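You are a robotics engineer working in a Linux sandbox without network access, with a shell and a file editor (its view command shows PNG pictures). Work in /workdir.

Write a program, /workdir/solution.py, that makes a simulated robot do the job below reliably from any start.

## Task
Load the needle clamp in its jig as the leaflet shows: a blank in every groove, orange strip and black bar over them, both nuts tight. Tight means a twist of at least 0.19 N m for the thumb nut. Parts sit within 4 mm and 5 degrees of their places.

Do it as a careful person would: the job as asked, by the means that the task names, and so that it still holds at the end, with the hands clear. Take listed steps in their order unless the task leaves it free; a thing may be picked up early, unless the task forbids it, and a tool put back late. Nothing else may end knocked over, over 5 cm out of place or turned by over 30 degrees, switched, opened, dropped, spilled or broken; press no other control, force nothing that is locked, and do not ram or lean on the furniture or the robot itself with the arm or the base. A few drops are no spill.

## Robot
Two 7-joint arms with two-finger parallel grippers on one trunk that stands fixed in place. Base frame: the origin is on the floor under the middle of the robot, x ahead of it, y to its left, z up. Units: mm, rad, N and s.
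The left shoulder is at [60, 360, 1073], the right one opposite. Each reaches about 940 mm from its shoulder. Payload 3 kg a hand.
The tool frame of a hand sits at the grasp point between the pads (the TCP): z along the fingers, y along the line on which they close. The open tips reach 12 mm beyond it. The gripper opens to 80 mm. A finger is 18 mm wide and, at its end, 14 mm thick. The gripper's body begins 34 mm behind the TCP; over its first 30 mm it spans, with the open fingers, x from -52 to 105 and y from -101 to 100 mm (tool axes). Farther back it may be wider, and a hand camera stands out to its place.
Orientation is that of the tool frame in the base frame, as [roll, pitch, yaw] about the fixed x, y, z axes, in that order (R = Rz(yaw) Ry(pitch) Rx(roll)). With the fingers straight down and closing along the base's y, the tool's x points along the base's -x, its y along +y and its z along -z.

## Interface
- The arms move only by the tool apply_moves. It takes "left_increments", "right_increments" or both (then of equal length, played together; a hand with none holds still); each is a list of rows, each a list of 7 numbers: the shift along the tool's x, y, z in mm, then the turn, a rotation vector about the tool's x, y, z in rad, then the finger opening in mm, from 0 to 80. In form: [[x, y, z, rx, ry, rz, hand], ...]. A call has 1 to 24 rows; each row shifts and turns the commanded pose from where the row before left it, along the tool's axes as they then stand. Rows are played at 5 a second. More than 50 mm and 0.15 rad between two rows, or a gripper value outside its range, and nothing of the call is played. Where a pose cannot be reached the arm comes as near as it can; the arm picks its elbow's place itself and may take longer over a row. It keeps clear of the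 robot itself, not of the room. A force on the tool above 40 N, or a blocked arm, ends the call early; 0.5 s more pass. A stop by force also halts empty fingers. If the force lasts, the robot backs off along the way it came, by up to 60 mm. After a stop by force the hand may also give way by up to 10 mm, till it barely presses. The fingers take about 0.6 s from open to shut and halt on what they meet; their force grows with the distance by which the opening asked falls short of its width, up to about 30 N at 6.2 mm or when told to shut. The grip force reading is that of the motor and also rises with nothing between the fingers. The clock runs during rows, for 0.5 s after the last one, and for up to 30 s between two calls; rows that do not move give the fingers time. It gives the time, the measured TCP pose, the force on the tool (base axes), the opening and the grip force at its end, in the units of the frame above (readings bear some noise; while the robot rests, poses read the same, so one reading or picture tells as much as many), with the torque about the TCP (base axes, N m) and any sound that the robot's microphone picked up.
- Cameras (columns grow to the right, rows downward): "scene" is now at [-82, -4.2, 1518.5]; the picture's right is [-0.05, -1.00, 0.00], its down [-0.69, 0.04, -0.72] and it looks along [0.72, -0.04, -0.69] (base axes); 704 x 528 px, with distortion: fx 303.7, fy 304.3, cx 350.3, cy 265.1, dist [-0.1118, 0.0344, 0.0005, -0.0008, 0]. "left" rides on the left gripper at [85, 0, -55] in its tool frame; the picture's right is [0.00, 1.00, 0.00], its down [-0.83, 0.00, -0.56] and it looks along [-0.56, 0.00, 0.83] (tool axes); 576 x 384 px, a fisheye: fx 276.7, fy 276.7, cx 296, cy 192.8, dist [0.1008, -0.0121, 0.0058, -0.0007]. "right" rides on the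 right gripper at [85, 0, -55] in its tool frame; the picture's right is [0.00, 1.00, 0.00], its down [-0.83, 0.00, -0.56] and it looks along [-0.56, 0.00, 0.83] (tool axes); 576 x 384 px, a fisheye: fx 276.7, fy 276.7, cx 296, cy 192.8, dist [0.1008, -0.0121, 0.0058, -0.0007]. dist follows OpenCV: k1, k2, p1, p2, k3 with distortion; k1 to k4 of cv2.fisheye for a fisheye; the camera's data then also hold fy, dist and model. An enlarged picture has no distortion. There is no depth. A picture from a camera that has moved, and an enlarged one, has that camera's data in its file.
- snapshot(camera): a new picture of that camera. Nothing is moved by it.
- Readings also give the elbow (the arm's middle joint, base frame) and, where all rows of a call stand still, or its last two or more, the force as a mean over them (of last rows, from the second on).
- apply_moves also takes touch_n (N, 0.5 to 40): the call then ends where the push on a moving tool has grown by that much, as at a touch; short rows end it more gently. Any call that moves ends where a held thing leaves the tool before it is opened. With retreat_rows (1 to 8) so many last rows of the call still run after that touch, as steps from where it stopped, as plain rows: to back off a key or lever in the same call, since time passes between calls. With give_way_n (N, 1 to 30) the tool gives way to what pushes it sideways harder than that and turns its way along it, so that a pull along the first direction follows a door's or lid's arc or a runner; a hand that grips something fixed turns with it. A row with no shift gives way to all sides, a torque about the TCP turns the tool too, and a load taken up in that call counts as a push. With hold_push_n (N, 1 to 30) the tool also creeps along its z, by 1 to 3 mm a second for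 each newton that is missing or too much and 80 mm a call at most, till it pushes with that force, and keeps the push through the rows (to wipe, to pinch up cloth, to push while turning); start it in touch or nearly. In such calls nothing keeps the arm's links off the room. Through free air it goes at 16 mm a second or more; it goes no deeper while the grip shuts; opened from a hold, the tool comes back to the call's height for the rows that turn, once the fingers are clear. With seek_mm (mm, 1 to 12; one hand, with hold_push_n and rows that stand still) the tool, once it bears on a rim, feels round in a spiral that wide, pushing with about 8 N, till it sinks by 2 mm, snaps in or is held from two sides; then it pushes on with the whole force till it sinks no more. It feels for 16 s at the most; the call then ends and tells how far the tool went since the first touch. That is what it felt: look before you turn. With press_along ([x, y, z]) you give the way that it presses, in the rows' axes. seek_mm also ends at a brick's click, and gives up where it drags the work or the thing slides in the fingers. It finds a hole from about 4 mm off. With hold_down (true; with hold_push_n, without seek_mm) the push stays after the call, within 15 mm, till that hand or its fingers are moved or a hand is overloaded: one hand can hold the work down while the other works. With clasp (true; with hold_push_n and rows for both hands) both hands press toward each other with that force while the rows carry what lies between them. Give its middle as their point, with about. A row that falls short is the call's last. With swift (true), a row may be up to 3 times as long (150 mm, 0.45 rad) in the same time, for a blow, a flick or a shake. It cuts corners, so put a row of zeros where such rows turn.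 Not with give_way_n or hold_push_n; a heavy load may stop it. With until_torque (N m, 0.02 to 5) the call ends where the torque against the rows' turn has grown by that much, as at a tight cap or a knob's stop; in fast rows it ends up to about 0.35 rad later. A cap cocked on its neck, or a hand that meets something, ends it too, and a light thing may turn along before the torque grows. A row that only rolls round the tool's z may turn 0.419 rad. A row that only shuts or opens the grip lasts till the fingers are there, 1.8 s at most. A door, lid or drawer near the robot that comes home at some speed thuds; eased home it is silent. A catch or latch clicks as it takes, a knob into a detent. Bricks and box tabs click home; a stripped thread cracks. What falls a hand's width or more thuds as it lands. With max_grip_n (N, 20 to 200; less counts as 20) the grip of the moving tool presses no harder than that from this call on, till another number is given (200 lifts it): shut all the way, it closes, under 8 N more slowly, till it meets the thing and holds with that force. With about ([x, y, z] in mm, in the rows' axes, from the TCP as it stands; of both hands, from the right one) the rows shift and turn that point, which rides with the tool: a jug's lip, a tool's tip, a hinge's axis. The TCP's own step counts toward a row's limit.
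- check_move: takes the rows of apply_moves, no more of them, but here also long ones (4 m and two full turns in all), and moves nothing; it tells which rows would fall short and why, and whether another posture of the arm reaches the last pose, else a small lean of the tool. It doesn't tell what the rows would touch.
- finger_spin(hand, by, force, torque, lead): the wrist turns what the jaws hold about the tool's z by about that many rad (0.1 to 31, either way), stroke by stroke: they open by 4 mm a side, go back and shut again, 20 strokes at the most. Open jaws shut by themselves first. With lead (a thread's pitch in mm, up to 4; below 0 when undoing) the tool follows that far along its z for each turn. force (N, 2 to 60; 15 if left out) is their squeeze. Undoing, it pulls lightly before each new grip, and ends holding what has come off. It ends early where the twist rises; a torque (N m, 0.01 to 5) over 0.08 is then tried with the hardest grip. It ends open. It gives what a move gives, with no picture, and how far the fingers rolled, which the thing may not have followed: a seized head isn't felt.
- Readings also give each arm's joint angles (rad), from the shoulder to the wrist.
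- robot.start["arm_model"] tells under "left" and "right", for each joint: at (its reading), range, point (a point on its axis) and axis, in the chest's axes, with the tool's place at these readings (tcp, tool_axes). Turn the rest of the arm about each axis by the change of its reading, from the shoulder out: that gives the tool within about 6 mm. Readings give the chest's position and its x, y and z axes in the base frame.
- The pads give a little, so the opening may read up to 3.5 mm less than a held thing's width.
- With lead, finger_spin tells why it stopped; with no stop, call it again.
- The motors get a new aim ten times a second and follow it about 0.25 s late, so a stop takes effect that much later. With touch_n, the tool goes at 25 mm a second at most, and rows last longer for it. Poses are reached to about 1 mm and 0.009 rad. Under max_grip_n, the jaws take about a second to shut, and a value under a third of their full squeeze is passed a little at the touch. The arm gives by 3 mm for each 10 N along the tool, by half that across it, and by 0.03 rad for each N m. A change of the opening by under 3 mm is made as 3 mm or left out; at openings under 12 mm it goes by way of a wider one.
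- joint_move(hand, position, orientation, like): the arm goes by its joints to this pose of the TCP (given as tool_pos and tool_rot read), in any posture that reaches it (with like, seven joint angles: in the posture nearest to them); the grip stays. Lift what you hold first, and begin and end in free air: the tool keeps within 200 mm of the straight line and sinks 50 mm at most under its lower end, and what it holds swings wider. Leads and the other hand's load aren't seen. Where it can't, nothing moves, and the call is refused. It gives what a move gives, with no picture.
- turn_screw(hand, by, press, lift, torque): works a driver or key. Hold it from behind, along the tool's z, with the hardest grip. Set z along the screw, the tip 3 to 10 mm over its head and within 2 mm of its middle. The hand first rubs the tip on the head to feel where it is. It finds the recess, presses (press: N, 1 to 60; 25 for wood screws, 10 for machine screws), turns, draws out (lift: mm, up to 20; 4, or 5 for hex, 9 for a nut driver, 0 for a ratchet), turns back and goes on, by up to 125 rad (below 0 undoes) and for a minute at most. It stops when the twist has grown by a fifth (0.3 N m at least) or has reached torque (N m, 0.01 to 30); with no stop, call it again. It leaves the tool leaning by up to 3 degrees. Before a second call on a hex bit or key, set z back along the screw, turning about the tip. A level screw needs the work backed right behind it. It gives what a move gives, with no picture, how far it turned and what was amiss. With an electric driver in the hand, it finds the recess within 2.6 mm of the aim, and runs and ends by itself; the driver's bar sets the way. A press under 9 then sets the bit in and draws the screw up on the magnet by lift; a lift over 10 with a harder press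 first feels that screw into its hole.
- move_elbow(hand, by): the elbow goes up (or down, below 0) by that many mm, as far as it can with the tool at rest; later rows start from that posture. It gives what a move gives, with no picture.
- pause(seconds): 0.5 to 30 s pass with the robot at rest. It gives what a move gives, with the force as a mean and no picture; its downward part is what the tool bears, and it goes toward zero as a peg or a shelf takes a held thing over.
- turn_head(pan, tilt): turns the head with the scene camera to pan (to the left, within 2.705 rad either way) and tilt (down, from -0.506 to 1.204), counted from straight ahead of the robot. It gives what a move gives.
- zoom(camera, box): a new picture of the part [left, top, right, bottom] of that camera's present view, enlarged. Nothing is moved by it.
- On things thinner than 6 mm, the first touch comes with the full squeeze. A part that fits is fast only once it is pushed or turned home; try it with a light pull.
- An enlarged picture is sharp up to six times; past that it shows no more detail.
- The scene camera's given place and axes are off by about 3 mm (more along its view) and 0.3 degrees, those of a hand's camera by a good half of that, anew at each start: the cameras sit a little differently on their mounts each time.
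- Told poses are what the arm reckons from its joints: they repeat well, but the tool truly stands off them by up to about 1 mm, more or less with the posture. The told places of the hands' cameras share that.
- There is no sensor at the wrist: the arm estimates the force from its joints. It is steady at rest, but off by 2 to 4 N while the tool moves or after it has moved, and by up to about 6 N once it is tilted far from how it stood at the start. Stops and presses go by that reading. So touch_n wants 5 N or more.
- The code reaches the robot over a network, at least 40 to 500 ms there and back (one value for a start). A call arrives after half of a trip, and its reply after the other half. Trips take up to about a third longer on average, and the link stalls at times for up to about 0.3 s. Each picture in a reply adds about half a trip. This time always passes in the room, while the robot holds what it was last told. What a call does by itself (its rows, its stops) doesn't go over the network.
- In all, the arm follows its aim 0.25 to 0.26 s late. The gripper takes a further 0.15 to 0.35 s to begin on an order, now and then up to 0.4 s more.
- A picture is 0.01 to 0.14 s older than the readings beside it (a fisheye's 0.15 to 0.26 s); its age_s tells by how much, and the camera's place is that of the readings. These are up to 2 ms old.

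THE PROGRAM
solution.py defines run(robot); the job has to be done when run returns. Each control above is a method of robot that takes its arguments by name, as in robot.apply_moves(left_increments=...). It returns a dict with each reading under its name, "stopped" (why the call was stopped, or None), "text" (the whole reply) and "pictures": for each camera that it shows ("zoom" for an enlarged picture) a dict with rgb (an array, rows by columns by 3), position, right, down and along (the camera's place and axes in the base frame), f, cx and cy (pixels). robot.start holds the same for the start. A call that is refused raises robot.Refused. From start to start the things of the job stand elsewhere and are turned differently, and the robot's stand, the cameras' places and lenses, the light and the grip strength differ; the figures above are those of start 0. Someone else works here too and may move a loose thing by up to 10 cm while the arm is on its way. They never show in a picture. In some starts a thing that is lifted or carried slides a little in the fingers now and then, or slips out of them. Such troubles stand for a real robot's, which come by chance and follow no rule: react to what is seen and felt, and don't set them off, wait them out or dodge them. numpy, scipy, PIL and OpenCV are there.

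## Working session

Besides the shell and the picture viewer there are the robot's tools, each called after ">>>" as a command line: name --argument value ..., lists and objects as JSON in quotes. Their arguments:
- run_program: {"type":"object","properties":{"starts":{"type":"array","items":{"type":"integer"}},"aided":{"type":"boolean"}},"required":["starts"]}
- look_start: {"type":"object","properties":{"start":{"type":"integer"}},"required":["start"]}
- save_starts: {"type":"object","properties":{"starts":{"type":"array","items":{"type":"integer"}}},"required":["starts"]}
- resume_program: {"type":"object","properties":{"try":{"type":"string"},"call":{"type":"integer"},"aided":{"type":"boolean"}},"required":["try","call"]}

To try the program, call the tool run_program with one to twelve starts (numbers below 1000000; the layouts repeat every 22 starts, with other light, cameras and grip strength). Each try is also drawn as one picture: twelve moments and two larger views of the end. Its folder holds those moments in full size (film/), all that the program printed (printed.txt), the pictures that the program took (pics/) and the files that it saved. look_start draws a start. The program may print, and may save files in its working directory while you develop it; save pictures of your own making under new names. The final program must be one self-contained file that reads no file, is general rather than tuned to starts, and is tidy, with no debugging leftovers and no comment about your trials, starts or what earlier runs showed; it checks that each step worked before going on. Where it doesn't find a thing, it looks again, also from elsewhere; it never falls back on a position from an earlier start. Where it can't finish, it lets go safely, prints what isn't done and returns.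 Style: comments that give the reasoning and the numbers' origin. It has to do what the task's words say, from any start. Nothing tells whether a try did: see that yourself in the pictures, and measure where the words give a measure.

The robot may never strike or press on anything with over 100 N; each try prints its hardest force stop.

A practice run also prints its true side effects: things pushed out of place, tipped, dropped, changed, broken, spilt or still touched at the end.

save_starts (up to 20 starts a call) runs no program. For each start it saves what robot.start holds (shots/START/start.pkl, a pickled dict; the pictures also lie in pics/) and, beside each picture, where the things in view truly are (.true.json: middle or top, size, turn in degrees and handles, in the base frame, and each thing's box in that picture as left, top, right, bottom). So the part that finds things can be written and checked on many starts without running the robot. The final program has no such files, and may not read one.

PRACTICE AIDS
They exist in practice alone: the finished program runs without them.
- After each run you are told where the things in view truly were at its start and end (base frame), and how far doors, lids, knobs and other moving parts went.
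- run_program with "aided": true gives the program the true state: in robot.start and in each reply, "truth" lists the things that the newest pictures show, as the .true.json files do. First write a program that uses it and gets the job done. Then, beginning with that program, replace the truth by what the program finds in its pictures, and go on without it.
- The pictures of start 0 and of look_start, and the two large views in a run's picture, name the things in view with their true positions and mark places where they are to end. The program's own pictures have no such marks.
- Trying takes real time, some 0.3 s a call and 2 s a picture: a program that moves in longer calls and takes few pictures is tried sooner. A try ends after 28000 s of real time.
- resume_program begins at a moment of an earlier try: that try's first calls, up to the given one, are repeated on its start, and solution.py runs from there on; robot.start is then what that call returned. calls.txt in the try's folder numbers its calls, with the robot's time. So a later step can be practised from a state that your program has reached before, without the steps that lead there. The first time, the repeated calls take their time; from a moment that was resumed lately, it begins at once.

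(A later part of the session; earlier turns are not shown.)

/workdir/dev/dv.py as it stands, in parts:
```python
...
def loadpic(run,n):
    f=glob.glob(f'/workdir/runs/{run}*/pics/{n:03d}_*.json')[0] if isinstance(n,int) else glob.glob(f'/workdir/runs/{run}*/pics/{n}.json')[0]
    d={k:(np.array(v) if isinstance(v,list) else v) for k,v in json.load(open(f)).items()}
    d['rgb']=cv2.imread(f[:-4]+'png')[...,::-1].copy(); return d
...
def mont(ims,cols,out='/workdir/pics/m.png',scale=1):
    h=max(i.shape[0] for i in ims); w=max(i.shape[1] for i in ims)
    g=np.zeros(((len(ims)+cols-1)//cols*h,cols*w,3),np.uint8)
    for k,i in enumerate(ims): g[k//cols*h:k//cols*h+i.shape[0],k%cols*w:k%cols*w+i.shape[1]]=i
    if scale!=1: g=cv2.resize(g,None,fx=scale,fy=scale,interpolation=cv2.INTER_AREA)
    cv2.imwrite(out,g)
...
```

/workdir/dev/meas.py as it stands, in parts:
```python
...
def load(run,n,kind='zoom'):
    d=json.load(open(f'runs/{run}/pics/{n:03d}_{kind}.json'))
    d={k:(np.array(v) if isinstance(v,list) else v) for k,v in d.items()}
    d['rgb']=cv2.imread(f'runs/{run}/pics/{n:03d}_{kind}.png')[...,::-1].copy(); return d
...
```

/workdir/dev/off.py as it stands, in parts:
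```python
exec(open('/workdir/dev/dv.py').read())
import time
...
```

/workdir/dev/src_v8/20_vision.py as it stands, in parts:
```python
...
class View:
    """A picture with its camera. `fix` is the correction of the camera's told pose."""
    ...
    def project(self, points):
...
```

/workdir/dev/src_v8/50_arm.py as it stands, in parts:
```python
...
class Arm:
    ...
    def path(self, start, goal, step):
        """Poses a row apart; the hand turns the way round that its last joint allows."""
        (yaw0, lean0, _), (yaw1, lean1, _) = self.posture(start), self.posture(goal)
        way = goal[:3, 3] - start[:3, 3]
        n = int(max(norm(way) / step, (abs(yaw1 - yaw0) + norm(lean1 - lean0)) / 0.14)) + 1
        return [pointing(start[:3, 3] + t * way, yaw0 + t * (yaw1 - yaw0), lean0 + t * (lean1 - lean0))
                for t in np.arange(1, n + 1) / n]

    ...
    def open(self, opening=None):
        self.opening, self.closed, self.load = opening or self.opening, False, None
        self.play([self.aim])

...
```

>>> run_program --starts '[12,13,14,15,16,17,18,19,20,21]'

```text
start 12: the program ran to its end; ended at 1126 s after 420 calls; force stops 0; side effects: none; picture: runs/044_start12/film.png
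truly, at the start (base frame, mm): grooved clamp jaw middle [630.0, -275.0, 761.0], turned -91.0 degrees; needle blank middle [753.0, 341.0, 762.0], turned -85.0 degrees; needle blank middle [756.0, 324.0, 762.0], turned -85.0 degrees; needle blank middle [758.0, 306.0, 762.0], turned -85.0 degrees; needle blank middle [758.0, 288.0, 762.0], turned -85.0 degrees; needle blank middle [760.0, 270.0, 762.0], turned -85.0 degrees; needle blank middle [762.0, 252.0, 762.0], turned -85.0 degrees; needle blank middle [762.0, 234.0, 762.0], turned -85.0 degrees; needle blank middle [764.0, 216.0, 762.0], turned -85.0 degrees; needle blank middle [767.0, 198.0, 762.0], turned -85.0 degrees; needle blank middle [766.0, 180.0, 762.0], turned -85.0 degrees; pressure strip middle [747.0, -326.0, 763.0], turned -99.0 degrees; clamp bar middle [806.0, -335.0, 765.0], turned -99.0 degrees; thumb nut middle [896.0, -288.0, 746.0], turned -89.0 degrees; thumb nut middle [886.0, -341.0, 746.0], turned -116.0 degrees; blank pallet middle [761.0, 261.0, 752.0], turned -85.0 degrees
truly, at the end (base frame, mm): grooved clamp jaw middle [816.0, -50.0, 771.0], turned -90.0 degrees; needle blank middle [776.0, -130.0, 764.0], turned -90.0 degrees; needle blank middle [775.0, -113.0, 764.0], turned -90.0 degrees; needle blank middle [775.0, -95.0, 764.0], turned -90.0 degrees; needle blank middle [776.0, -77.0, 764.0], turned -90.0 degrees; needle blank middle [775.0, -58.0, 764.0], turned -90.0 degrees; needle blank middle [776.0, -41.0, 764.0], turned -92.0 degrees; needle blank middle [776.0, -22.0, 764.0], turned -90.0 degrees; needle blank middle [776.0, -5.0, 764.0], turned -90.0 degrees; needle blank middle [776.0, 14.0, 764.0], turned -90.0 degrees; needle blank middle [776.0, 31.0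, 764.0], turned -90.0 degrees; pressure strip middle [807.0, -50.0, 768.0], turned -90.0 degrees; clamp bar middle [807.0, -49.0, 776.0], turned -90.0 degrees; thumb nut middle [807.0, -160.0, 787.0], turned -115.0 degrees; thumb nut middle [807.0, 60.0, 787.0], turned -143.0 degrees; blank pallet middle [761.0, 260.0, 752.0], turned -85.0 degrees
The clamp is loaded. The nuts took 0.34 and 0.34 N m.

start 13: the program ran to its end; ended at 1060 s after 409 calls; force stops 0; side effects: none; picture: runs/044_start13/film.png
truly, at the start (base frame, mm): grooved clamp jaw middle [607.0, -301.0, 761.0], turned -85.0 degrees; needle blank middle [849.0, 333.0, 762.0], turned -102.0 degrees; needle blank middle [846.0, 315.0, 762.0], turned -102.0 degrees; needle blank middle [843.0, 297.0, 762.0], turned -102.0 degrees; needle blank middle [838.0, 280.0, 762.0], turned -102.0 degrees; needle blank middle [835.0, 262.0, 762.0], turned -102.0 degrees; needle blank middle [832.0, 244.0, 762.0], turned -102.0 degrees; needle blank middle [826.0, 227.0, 762.0], turned -102.0 degrees; needle blank middle [824.0, 209.0, 762.0], turned -102.0 degrees; needle blank middle [821.0, 192.0, 762.0], turned -102.0 degrees; needle blank middle [815.0, 174.0, 762.0], turned -102.0 degrees; pressure strip middle [734.0, -398.0, 763.0], turned -72.0 degrees; clamp bar middle [791.0, -379.0, 765.0], turned -72.0 degrees; thumb nut middle [894.0, -226.0, 746.0], turned -59.0 degrees; thumb nut middle [887.0, -322.0, 746.0], turned -66.0 degrees; blank pallet middle [833.0, 253.0, 752.0], turned -102.0 degrees
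truly, at the end (base frame, mm): grooved clamp jaw middle [816.0, -50.0, 771.0], turned -90.0 degrees; needle blank middle [777.0, -131.0, 764.0], turned -90.0 degrees; needle blank middle [775.0, -113.0, 764.0], turned -90.0 degrees; needle blank middle [776.0, -95.0, 764.0], turned -90.0 degrees; needle blank middle [776.0, -77.0, 764.0], turned -90.0 degrees; needle blank middle [776.0, -59.0, 764.0], turned -90.0 degrees; needle blank middle [777.0, -41.0, 764.0], turned -90.0 degrees; needle blank middle [776.0, -23.0, 764.0], turned -90.0 degrees; needle blank middle [777.0, -5.0, 764.0], turned -90.0 degrees; needle blank middle [776.0, 13.0, 764.0], turned -90.0 degrees; needle blank middle [777.0, 31.0, 764.0], turned -90.0 degrees; pressure strip middle [808.0, -50.0, 768.0], turned -90.0 degrees; clamp bar middle [807.0, -49.0, 776.0], turned -90.0 degrees; thumb nut middle [807.0, -160.0, 787.0], turned -90.0 degrees; thumb nut middle [807.0, 60.0, 787.0], turned -100.0 degrees; strip rest middle [762.0, -389.0, 750.0], turned -72.0 degrees
The clamp is loaded. The nuts took 0.37 and 0.51 N m.

start 14: the program ran to its end; ended at 1367 s after 511 calls; force stops 0; side effects: none; picture: runs/044_start14/film.png
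truly, at the start (base frame, mm): grooved clamp jaw middle [596.0, -359.0, 761.0], turned -92.0 degrees; needle blank middle [761.0, 338.0, 762.0], turned -53.0 degrees; needle blank middle [773.0, 324.0, 762.0], turned -53.0 degrees; needle blank middle [785.0, 310.0, 762.0], turned -53.0 degrees; needle blank middle [794.0, 295.0, 762.0], turned -53.0 degrees; needle blank middle [806.0, 281.0, 762.0], turned -53.0 degrees; needle blank middle [817.0, 267.0, 762.0], turned -53.0 degrees; needle blank middle [827.0, 252.0, 762.0], turned -53.0 degrees; needle blank middle [839.0, 238.0, 762.0], turned -53.0 degrees; needle blank middle [850.0, 225.0, 762.0], turned -53.0 degrees; needle blank middle [860.0, 209.0, 762.0], turned -53.0 degrees; pressure strip middle [723.0, -313.0, 763.0], turned -92.0 degrees; clamp bar middle [783.0, -314.0, 765.0], turned -92.0 degrees; thumb nut middle [899.0, -185.0, 746.0], turned -99.0 degrees; thumb nut middle [928.0, -233.0, 746.0], turned -84.0 degrees; strip rest middle [753.0, -313.0, 750.0], turned -92.0 degrees
truly, at the end (base frame, mm): grooved clamp jaw middle [816.0, -50.0, 771.0], turned -90.0 degrees; needle blank middle [777.0, -131.0, 764.0], turned -90.0 degrees; needle blank middle [776.0, -113.0, 764.0], turned -90.0 degrees; needle blank middle [777.0, -95.0, 764.0], turned -90.0 degrees; needle blank middle [777.0, -77.0, 764.0], turned -90.0 degrees; needle blank middle [777.0, -59.0, 764.0], turned -90.0 degrees; needle blank middle [777.0, -41.0, 764.0], turned -90.0 degrees; needle blank middle [777.0, -23.0, 764.0], turned -90.0 degrees; needle blank middle [777.0, -5.0, 764.0], turned -90.0 degrees; needle blank middle [777.0, 13.0, 764.0], turned 90.0 degrees; needle blank middle [776.0, 31.0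, 764.0], turned -90.0 degrees; pressure strip middle [808.0, -50.0, 768.0], turned -90.0 degrees; clamp bar middle [807.0, -49.0, 776.0], turned -90.0 degrees; thumb nut middle [807.0, -160.0, 787.0], turned -126.0 degrees; thumb nut middle [807.0, 60.0, 787.0], turned -130.0 degrees; strip rest middle [753.0, -313.0, 750.0], turned -92.0 degrees
Mishap: the nut 1 slipped out of the right hand.
Mishap: the jaw slipped out of the right hand.
The clamp is loaded. The nuts took 0.26 and 0.40 N m.

start 15: the program ran to its end; ended at 1237 s after 408 calls; force stops 0; side effects: none; picture: runs/044_start15/film.png
truly, at the start (base frame, mm): grooved clamp jaw middle [613.0, -314.0, 761.0], turned -93.0 degrees; needle blank middle [669.0, 312.0, 762.0], turned -72.0 degrees; needle blank middle [675.0, 295.0, 762.0], turned -72.0 degrees; needle blank middle [682.0, 278.0, 762.0], turned -72.0 degrees; needle blank middle [685.0, 260.0, 762.0], turned -72.0 degrees; needle blank middle [692.0, 243.0, 762.0], turned -72.0 degrees; needle blank middle [698.0, 227.0, 762.0], turned -72.0 degrees; needle blank middle [702.0, 209.0, 762.0], turned -72.0 degrees; needle blank middle [708.0, 192.0, 762.0], turned -72.0 degrees; needle blank middle [714.0, 175.0, 762.0], turned -72.0 degrees; needle blank middle [718.0, 157.0, 762.0], turned -72.0 degrees; pressure strip middle [723.0, -314.0, 763.0], turned -96.0 degrees; clamp bar middle [783.0, -320.0, 765.0], turned -96.0 degrees; thumb nut middle [854.0, -261.0, 746.0], turned -89.0 degrees; thumb nut middle [866.0, -370.0, 746.0], turned -78.0 degrees; blank pallet middle [694.0, 235.0, 752.0], turned -72.0 degrees
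truly, at the end (base frame, mm): grooved clamp jaw middle [816.0, -50.0, 771.0], turned -90.0 degrees; needle blank middle [776.0, -131.0, 764.0], turned -90.0 degrees; needle blank middle [775.0, -113.0, 764.0], turned -90.0 degrees; needle blank middle [776.0, -95.0, 764.0], turned -90.0 degrees; needle blank middle [775.0, -77.0, 764.0], turned -90.0 degrees; needle blank middle [775.0, -59.0, 764.0], turned -90.0 degrees; needle blank middle [775.0, -41.0, 764.0], turned -90.0 degrees; needle blank middle [776.0, -23.0, 764.0], turned -90.0 degrees; needle blank middle [776.0, -5.0, 764.0], turned -90.0 degrees; needle blank middle [776.0, 13.0, 764.0], turned -90.0 degrees; needle blank middle [776.0, 31.0, 764.0], turned -90.0 degrees; pressure strip middle [807.0, -51.0, 768.0], turned -90.0 degrees; clamp bar middle [807.0, -50.0, 776.0], turned -90.0 degrees; thumb nut middle [807.0, -160.0, 787.0], turned -118.0 degrees; thumb nut middle [807.0, 60.0, 787.0], turned -108.0 degrees; blank pallet middle [695.0, 235.0, 752.0], turned -72.0 degrees
The clamp is loaded. The nuts took 0.24 and 0.40 N m.

start 16: the program ran to its end; ended at 1093 s after 414 calls; force stops 0; side effects: none; picture: runs/044_start16/film.png
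truly, at the start (base frame, mm): grooved clamp jaw middle [619.0, -305.0, 761.0], turned -94.0 degrees; needle blank middle [773.0, 326.0, 762.0], turned -74.0 degrees; needle blank middle [779.0, 309.0, 762.0], turned -74.0 degrees; needle blank middle [785.0, 292.0, 762.0], turned -74.0 degrees; needle blank middle [788.0, 274.0, 762.0], turned -74.0 degrees; needle blank middle [793.0, 257.0, 762.0], turned -74.0 degrees; needle blank middle [799.0, 240.0, 762.0], turned -74.0 degrees; needle blank middle [802.0, 222.0, 762.0], turned -74.0 degrees; needle blank middle [808.0, 205.0, 762.0], turned -74.0 degrees; needle blank middle [814.0, 188.0, 762.0], turned -74.0 degrees; needle blank middle [817.0, 170.0, 762.0], turned -74.0 degrees; pressure strip middle [744.0, -386.0, 763.0], turned -90.0 degrees; clamp bar middle [804.0, -386.0, 765.0], turned -90.0 degrees; thumb nut middle [898.0, -234.0, 746.0], turned -99.0 degrees; thumb nut middle [935.0, -344.0, 746.0], turned -92.0 degrees; blank pallet middle [796.0, 249.0, 752.0], turned -74.0 degrees
truly, at the end (base frame, mm): grooved clamp jaw middle [816.0, -50.0, 771.0], turned -90.0 degrees; needle blank middle [775.0, -131.0, 764.0], turned -90.0 degrees; needle blank middle [776.0, -113.0, 764.0], turned -90.0 degrees; needle blank middle [776.0, -95.0, 764.0], turned -90.0 degrees; needle blank middle [776.0, -77.0, 764.0], turned -90.0 degrees; needle blank middle [776.0, -59.0, 764.0], turned -90.0 degrees; needle blank middle [775.0, -41.0, 764.0], turned -90.0 degrees; needle blank middle [775.0, -23.0, 764.0], turned -90.0 degrees; needle blank middle [777.0, -5.0, 764.0], turned -90.0 degrees; needle blank middle [776.0, 13.0, 764.0], turned -90.0 degrees; needle blank middle [776.0, 31.0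, 764.0], turned -90.0 degrees; pressure strip middle [807.0, -50.0, 768.0], turned -90.0 degrees; clamp bar middle [807.0, -49.0, 776.0], turned -90.0 degrees; thumb nut middle [807.0, -160.0, 787.0], turned -130.0 degrees; thumb nut middle [807.0, 60.0, 787.0], turned -121.0 degrees; strip rest middle [774.0, -386.0, 750.0], turned -90.0 degrees
The clamp is loaded. The nuts took 0.42 and 0.47 N m.

start 17: the program ran to its end; ended at 1335 s after 513 calls; force stops 0; side effects: none; picture: runs/044_start17/film.png
truly, at the start (base frame, mm): grooved clamp jaw middle [641.0, -259.0, 761.0], turned -92.0 degrees; needle blank middle [774.0, 325.0, 762.0], turned -60.0 degrees; needle blank middle [784.0, 310.0, 762.0], turned -60.0 degrees; needle blank middle [793.0, 295.0, 762.0], turned -60.0 degrees; needle blank middle [801.0, 278.0, 762.0], turned -60.0 degrees; needle blank middle [811.0, 263.0, 762.0], turned -60.0 degrees; needle blank middle [820.0, 248.0, 762.0], turned -60.0 degrees; needle blank middle [828.0, 232.0, 762.0], turned -60.0 degrees; needle blank middle [838.0, 216.0, 762.0], turned -60.0 degrees; needle blank middle [848.0, 201.0, 762.0], turned -60.0 degrees; needle blank middle [855.0, 185.0, 762.0], turned -60.0 degrees; pressure strip middle [751.0, -383.0, 763.0], turned -83.0 degrees; clamp bar middle [810.0, -376.0, 765.0], turned -83.0 degrees; thumb nut middle [896.0, -209.0, 746.0], turned -104.0 degrees; thumb nut middle [901.0, -285.0, 746.0], turned -105.0 degrees; strip rest middle [780.0, -380.0, 750.0], turned -83.0 degrees
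truly, at the end (base frame, mm): grooved clamp jaw middle [816.0, -50.0, 771.0], turned -90.0 degrees; needle blank middle [775.0, -131.0, 764.0], turned -90.0 degrees; needle blank middle [775.0, -113.0, 764.0], turned -90.0 degrees; needle blank middle [775.0, -95.0, 764.0], turned -90.0 degrees; needle blank middle [775.0, -77.0, 764.0], turned -90.0 degrees; needle blank middle [775.0, -59.0, 764.0], turned -90.0 degrees; needle blank middle [775.0, -41.0, 764.0], turned -90.0 degrees; needle blank middle [776.0, -23.0, 764.0], turned -90.0 degrees; needle blank middle [777.0, -5.0, 764.0], turned -90.0 degrees; needle blank middle [776.0, 13.0, 764.0], turned -90.0 degrees; needle blank middle [775.0, 31.0, 764.0], turned -90.0 degrees; pressure strip middle [807.0, -51.0, 768.0], turned -90.0 degrees; clamp bar middle [808.0, -49.0, 776.0], turned -90.0 degrees; thumb nut middle [807.0, -160.0, 787.0], turned -131.0 degrees; thumb nut middle [807.0, 60.0, 787.0], turned -131.0 degrees; strip rest middle [780.0, -380.0, 750.0], turned -83.0 degrees
Mishap: the jaw slipped out of the right hand.
Mishap: the fingers met something on their way to the blank.
The clamp is loaded. The nuts took 0.37 and 0.23 N m.

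start 18: the program ran to its end; ended at 1159 s after 445 calls; force stops 0; side effects: none; picture: runs/044_start18/film.png
truly, at the start (base frame, mm): grooved clamp jaw middle [634.0, -304.0, 761.0], turned -95.0 degrees; needle blank middle [819.0, 314.0, 762.0], turned -100.0 degrees; needle blank middle [816.0, 296.0, 762.0], turned -100.0 degrees; needle blank middle [814.0, 278.0, 762.0], turned -100.0 degrees; needle blank middle [809.0, 261.0, 762.0], turned -100.0 degrees; needle blank middle [807.0, 243.0, 762.0], turned -100.0 degrees; needle blank middle [805.0, 225.0, 762.0], turned -100.0 degrees; needle blank middle [799.0, 208.0, 762.0], turned -100.0 degrees; needle blank middle [797.0, 190.0, 762.0], turned -100.0 degrees; needle blank middle [795.0, 172.0, 762.0], turned -100.0 degrees; needle blank middle [790.0, 155.0, 762.0], turned -100.0 degrees; pressure strip middle [740.0, -323.0, 763.0], turned -84.0 degrees; clamp bar middle [800.0, -317.0, 765.0], turned -84.0 degrees; thumb nut middle [910.0, -293.0, 746.0], turned -91.0 degrees; thumb nut middle [902.0, -232.0, 746.0], turned -125.0 degrees; blank pallet middle [805.0, 234.0, 752.0], turned -100.0 degrees
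truly, at the end (base frame, mm): grooved clamp jaw middle [816.0, -50.0, 771.0], turned -90.0 degrees; needle blank middle [775.0, -131.0, 764.0], turned -90.0 degrees; needle blank middle [775.0, -113.0, 764.0], turned -90.0 degrees; needle blank middle [775.0, -95.0, 764.0], turned -90.0 degrees; needle blank middle [775.0, -77.0, 764.0], turned -90.0 degrees; needle blank middle [775.0, -59.0, 764.0], turned -90.0 degrees; needle blank middle [775.0, -41.0, 764.0], turned -90.0 degrees; needle blank middle [775.0, -23.0, 764.0], turned -90.0 degrees; needle blank middle [776.0, -5.0, 764.0], turned -90.0 degrees; needle blank middle [775.0, 13.0, 764.0], turned -90.0 degrees; needle blank middle [775.0, 31.0, 764.0], turned -90.0 degrees; pressure strip middle [806.0, -51.0, 768.0], turned -90.0 degrees; clamp bar middle [807.0, -50.0, 776.0], turned -90.0 degrees; thumb nut middle [807.0, -160.0, 787.0], turned -121.0 degrees; thumb nut middle [807.0, 60.0, 787.0], turned -157.0 degrees; strip rest middle [770.0, -320.0, 750.0], turned -84.0 degrees
Mishap: the bar slipped out of the right hand.
The clamp is loaded. The nuts took 0.32 and 0.44 N m.

start 19: the program ran to its end; ended at 1158 s after 465 calls; force stops 0; side effects: none; picture: runs/044_start19/film.png
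truly, at the start (base frame, mm): grooved clamp jaw middle [649.0, -310.0, 761.0], turned -82.0 degrees; needle blank middle [695.0, 321.0, 762.0], turned -65.0 degrees; needle blank middle [704.0, 305.0, 762.0], turned -65.0 degrees; needle blank middle [712.0, 289.0, 762.0], turned -65.0 degrees; needle blank middle [718.0, 272.0, 762.0], turned -65.0 degrees; needle blank middle [727.0, 256.0, 762.0], turned -65.0 degrees; needle blank middle [735.0, 240.0, 762.0], turned -65.0 degrees; needle blank middle [741.0, 223.0, 762.0], turned -65.0 degrees; needle blank middle [750.0, 207.0, 762.0], turned -65.0 degrees; needle blank middle [758.0, 192.0, 762.0], turned -65.0 degrees; needle blank middle [764.0, 174.0, 762.0], turned -65.0 degrees; pressure strip middle [745.0, -317.0, 763.0], turned -90.0 degrees; clamp bar middle [805.0, -317.0, 765.0], turned -90.0 degrees; thumb nut middle [869.0, -248.0, 746.0], turned -126.0 degrees; thumb nut middle [909.0, -371.0, 746.0], turned -66.0 degrees; blank pallet middle [730.0, 248.0, 752.0], turned -65.0 degrees
truly, at the end (base frame, mm): grooved clamp jaw middle [816.0, -50.0, 771.0], turned -90.0 degrees; needle blank middle [777.0, -131.0, 764.0], turned -90.0 degrees; needle blank middle [775.0, -113.0, 764.0], turned -90.0 degrees; needle blank middle [777.0, -95.0, 764.0], turned -90.0 degrees; needle blank middle [777.0, -77.0, 764.0], turned -90.0 degrees; needle blank middle [776.0, -59.0, 764.0], turned -90.0 degrees; needle blank middle [776.0, -41.0, 764.0], turned -90.0 degrees; needle blank middle [776.0, -23.0, 764.0], turned 90.0 degrees; needle blank middle [777.0, -5.0, 764.0], turned 91.0 degrees; needle blank middle [777.0, 13.0, 764.0], turned -90.0 degrees; needle blank middle [777.0, 31.0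, 764.0], turned -90.0 degrees; pressure strip middle [807.0, -50.0, 768.0], turned -90.0 degrees; clamp bar middle [807.0, -49.0, 776.0], turned -90.0 degrees; thumb nut middle [807.0, 60.0, 787.0], turned -151.0 degrees; thumb nut middle [807.0, -160.0, 787.0], turned -87.0 degrees; blank pallet middle [730.0, 250.0, 752.0], turned -65.0 degrees
The clamp is loaded. The nuts took 0.25 and 0.22 N m.

start 20: the program ran to its end; ended at 1191 s after 462 calls; force stops 0; side effects: none; picture: runs/044_start20/film.png
truly, at the start (base frame, mm): grooved clamp jaw middle [640.0, -391.0, 761.0], turned -96.0 degrees; needle blank middle [713.0, 322.0, 762.0], turned -54.0 degrees; needle blank middle [724.0, 308.0, 762.0], turned -54.0 degrees; needle blank middle [736.0, 294.0, 762.0], turned -54.0 degrees; needle blank middle [745.0, 279.0, 762.0], turned -54.0 degrees; needle blank middle [756.0, 265.0, 762.0], turned -54.0 degrees; needle blank middle [767.0, 251.0, 762.0], turned -54.0 degrees; needle blank middle [776.0, 235.0, 762.0], turned -54.0 degrees; needle blank middle [788.0, 221.0, 762.0], turned -54.0 degrees; needle blank middle [799.0, 207.0, 762.0], turned -54.0 degrees; needle blank middle [808.0, 191.0, 762.0], turned -54.0 degrees; pressure strip middle [748.0, -370.0, 763.0], turned -96.0 degrees; clamp bar middle [807.0, -376.0, 765.0], turned -96.0 degrees; thumb nut middle [879.0, -270.0, 746.0], turned -100.0 degrees; thumb nut middle [877.0, -360.0, 746.0], turned -102.0 degrees; blank pallet middle [761.0, 257.0, 752.0], turned -54.0 degrees
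truly, at the end (base frame, mm): grooved clamp jaw middle [816.0, -50.0, 771.0], turned -90.0 degrees; needle blank middle [777.0, -131.0, 764.0], turned -90.0 degrees; needle blank middle [776.0, -113.0, 764.0], turned -90.0 degrees; needle blank middle [776.0, -95.0, 764.0], turned -90.0 degrees; needle blank middle [777.0, -77.0, 764.0], turned 90.0 degrees; needle blank middle [776.0, -59.0, 764.0], turned -90.0 degrees; needle blank middle [776.0, -41.0, 764.0], turned -90.0 degrees; needle blank middle [777.0, -23.0, 764.0], turned -90.0 degrees; needle blank middle [777.0, -5.0, 764.0], turned -90.0 degrees; needle blank middle [776.0, 13.0, 764.0], turned -90.0 degrees; needle blank middle [777.0, 31.0, 764.0], turned -90.0 degrees; pressure strip middle [807.0, -50.0, 768.0], turned -90.0 degrees; clamp bar middle [808.0, -50.0, 776.0], turned -90.0 degrees; thumb nut middle [807.0, 60.0, 787.0], turned -137.0 degrees; thumb nut middle [807.0, -160.0, 787.0], turned -138.0 degrees; blank pallet middle [761.0, 258.0, 752.0], turned -54.0 degrees
Mishap: the next blank is not where it should be.
Mishap: the next blank is not where it should be.
The clamp is loaded. The nuts took 0.50 and 0.40 N m.

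start 21: the program ran to its end; ended at 1081 s after 414 calls; force stops 0; side effects: none; picture: runs/044_start21/film.png
truly, at the start (base frame, mm): grooved clamp jaw middle [605.0, -337.0, 761.0], turned -80.0 degrees; needle blank middle [727.0, 337.0, 762.0], turned -87.0 degrees; needle blank middle [729.0, 319.0, 762.0], turned -87.0 degrees; needle blank middle [731.0, 301.0, 762.0], turned -87.0 degrees; needle blank middle [730.0, 283.0, 762.0], turned -87.0 degrees; needle blank middle [732.0, 265.0, 762.0], turned -87.0 degrees; needle blank middle [734.0, 247.0, 762.0], turned -87.0 degrees; needle blank middle [733.0, 229.0, 762.0], turned -87.0 degrees; needle blank middle [735.0, 211.0, 762.0], turned -87.0 degrees; needle blank middle [737.0, 193.0, 762.0], turned -87.0 degrees; needle blank middle [736.0, 175.0, 762.0], turned -87.0 degrees; pressure strip middle [740.0, -350.0, 763.0], turned -91.0 degrees; clamp bar middle [800.0, -351.0, 765.0], turned -91.0 degrees; thumb nut middle [911.0, -250.0, 746.0], turned -93.0 degrees; thumb nut middle [887.0, -295.0, 746.0], turned -87.0 degrees; blank pallet middle [732.0, 256.0, 752.0], turned -87.0 degrees
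truly, at the end (base frame, mm): grooved clamp jaw middle [816.0, -50.0, 771.0], turned -90.0 degrees; needle blank middle [776.0, -131.0, 764.0], turned -90.0 degrees; needle blank middle [776.0, -113.0, 764.0], turned -90.0 degrees; needle blank middle [776.0, -95.0, 764.0], turned -90.0 degrees; needle blank middle [776.0, -77.0, 764.0], turned -88.0 degrees; needle blank middle [775.0, -59.0, 764.0], turned -90.0 degrees; needle blank middle [776.0, -41.0, 764.0], turned -90.0 degrees; needle blank middle [776.0, -23.0, 764.0], turned -90.0 degrees; needle blank middle [776.0, -5.0, 764.0], turned -90.0 degrees; needle blank middle [776.0, 13.0, 764.0], turned 96.0 degrees; needle blank middle [776.0, 31.0, 764.0], turned -90.0 degrees; pressure strip middle [807.0, -50.0, 768.0], turned -90.0 degrees; clamp bar middle [807.0, -50.0, 776.0], turned -90.0 degrees; thumb nut middle [807.0, 60.0, 787.0], turned -118.0 degrees; thumb nut middle [807.0, -160.0, 787.0], turned -109.0 degrees; blank pallet middle [732.0, 256.0, 752.0], turned -87.0 degrees
The clamp is loaded. The nuts took 0.26 and 0.24 N m.
```

```bash
cd /workdir && ls runs/044_start21 runs/044_start21/film && ls runs/044_start21/pics | tail -12 && tail -30 runs/044_start21/calls.txt | cut -c1-200; cat dev/dv.py | head -60
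```

```text
runs/044_start21:
calls.txt
film
film.png
pics
printed.txt
solution.py

runs/044_start21/film:
00_0s.png
01_45s.png
02_67s.png
03_103s.png
04_152s.png
05_193s.png
06_270s.png
07_337s.png
08_468s.png
09_795s.png
10_953s.png
11_1081s.png
348_left.json
348_left.png
353_left.json
353_left.png
355_left.json
355_left.png
409_right.json
409_right.png
462_right.json
462_right.png
464_right.json
464_right.png
385 1043.3 s apply_moves
386 1044.1 s apply_moves
387 1044.9 s apply_moves
388 1045.7 s apply_moves
389 1046.5 s apply_moves
390 1047.3 s apply_moves
391 1048.1 s apply_moves
392 1048.8 s apply_moves
393 1049.6 s apply_moves
394 1050.4 s apply_moves
395 1051.2 s apply_moves
396 1052.0 s apply_moves
397 1052.8 s apply_moves
398 1053.6 s apply_moves
399 1054.4 s apply_moves
400 1055.2 s apply_moves
401 1056.0 s apply_moves
402 1056.8 s apply_moves
403 1057.6 s apply_moves
404 1058.4 s apply_moves
405 1059.2 s apply_moves
406 1060.0 s apply_moves
407 1061.2 s apply_moves
408 1066.6 s apply_moves
409 1070.8 s apply_moves
410 1070.9 s snapshot
411 1073.8 s apply_moves
412 1074.0 s snapshot
413 1080.3 s apply_moves
414 1081.3 s apply_moves
import glob,json,pickle,sys,os
import numpy as np, cv2
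_src=''.join(open(f).read() for f in sorted(glob.glob('/workdir/src/*.py')))
exec(compile(_src,'solution','exec'),globals())
np.set_printoptions(precision=2,suppress=True,linewidth=160)
def callpic(run,n):
    d=glob.glob(f'/workdir/runs/{run}*')[0]; ns=pickle.load(open(d+'/pics.pkl','rb'))
    fs=sorted(glob.glob(d+'/pics/*_*.png'),key=lambda f:int(os.path.basename(f).split('_')[0]))[-len(ns):]
    return loadpic(run,os.path.basename(fs[ns.index(n)])[:-4])
def loadpic(run,n):
    f=glob.glob(f'/workdir/runs/{run}*/pics/{n:03d}_*.json')[0] if isinstance(n,int) else glob.glob(f'/workdir/runs/{run}*/pics/{n}.json')[0]
    d={k:(np.array(v) if isinstance(v,list) else v) for k,v in json.load(open(f)).items()}
    d['rgb']=cv2.imread(f[:-4]+'png')[...,::-1].copy(); return d
def overlay(view,*pairs,k=1):
    im=np.clip(view.rgb,0,255).astype('u1')[...,::-1].copy()
    if k!=1: im=cv2.resize(im,None,fx=k,fy=k,interpolation=cv2.INTER_CUBIC)
    for (shape,T),col in zip(pairs,[(0,255,0),(255,0,255),(0,255,255),(255,255,0)]*9):
        P,_=shape.edges(apply(inv(T),view.eye)); P=apply(T,P); P=P[view.shows(P)]
        for u in view.project(P): cv2.circle(im,tuple(np.rint(((u+.5)*k-.5)*16).astype(int)),14,col,-1,cv2.LINE_AA,4)
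    return im
def mont(ims,cols,out='/workdir/pics/m.png',scale=1):
    h=max(i.shape[0] for i in ims); w=max(i.shape[1] for i in ims)
    g=np.zeros(((len(ims)+cols-1)//cols*h,cols*w,3),np.uint8)
    for k,i in enumerate(ims): g[k//cols*h:k//cols*h+i.shape[0],k%cols*w:k%cols*w+i.shape[1]]=i
    if scale!=1: g=cv2.resize(g,None,fx=scale,fy=scale,interpolation=cv2.INTER_AREA)
    cv2.imwrite(out,g)
def toolT(d,h):
    return pose(d[h+'_tool_pos'],Rotation.from_euler('xyz',d[h+'_tool_rot']).as_rotvec())
def show(T): return '%s %s'%(T[:3,3],rotvec(T)/DEG)
def fitsheet(run,ns,cols=3,out='/workdir/pics/m.png',k=1,plain=False,scale=1,last=3):
    """overlay the fits made on pictures ns of a run"""
    d=glob.glob(f'/workdir/runs/{run}*')[0]; F=pickle.load(open(d+'/fits.pkl','rb')); ims=[]
    for n in ns:
        pic=callpic(run,n); mine=[(dict(vs)[n],nm,T,q) for vs,nm,T,q in F if n in dict(vs)]
        v=View(pic,mine[0][0] if mine else np.eye(4))
        mine=[m for m in mine if m[1] in globals()][-last:]
        im=overlay(v,*([] if plain else [(globals()[nm],T) for _,nm,T,q in mine]),k=k)
        cv2.putText(im,f'{n} '+' '.join(f'{nm}:{q:.2f}' for _,nm,T,q in mine),(3,14),0,0.45,(0,255,255),1); ims.append(im)
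    mont(ims,cols,out,scale)
```

View /workdir/runs/044_start21/film.png

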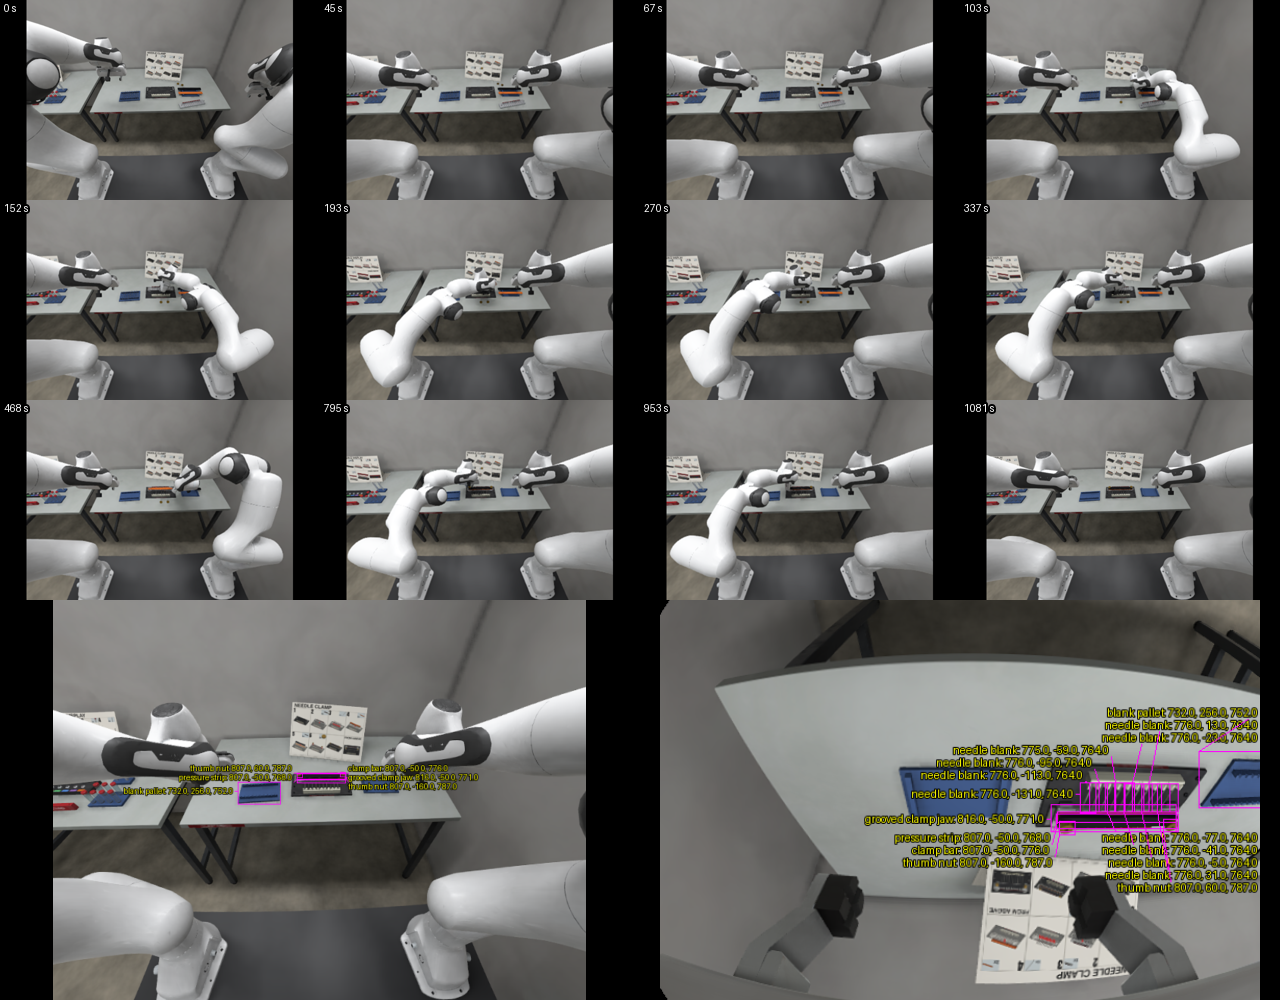

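```bash
cd /workdir && cat > dev/ends.py <<'E'
exec(open('/workdir/dev/dv.py').read())
run=sys.argv[1]; ims=[]
for d in sorted(glob.glob(f'/workdir/runs/{run}_start*'),key=lambda s:int(s.split('start')[-1])):
    fs=sorted(glob.glob(d+'/pics/*_right.png'),key=lambda f:int(os.path.basename(f).split('_')[0]))
    pic=loadpic(os.path.basename(d)+'/../'+os.path.basename(d),os.path.basename(fs[-1])[:-4]) if False else None
    f=fs[-1]; p={k:(np.array(v) if isinstance(v,list) else v) for k,v in json.load(open(f[:-3]+'json')).items()}
    p['rgb']=cv2.imread(f)[...,::-1].copy(); v=View(p)
    xs,ys=np.arange(860,690,-0.5),np.arange(90,-190,-0.5)
    g=np.stack(np.meshgrid(xs,ys,[764.],indexing='ij'),-1)[:,:,0]
    im=cv2.remap(p['rgb'],v.project(g).astype(np.float32),None,cv2.INTER_CUBIC)[...,::-1].copy()
    cv2.putText(im,d.split('_')[-1],(3,14),0,0.5,(0,0,255),1); ims.append(im)
mont(ims,3)
E
python dev/ends.py 044
```

```text
(no output)
```

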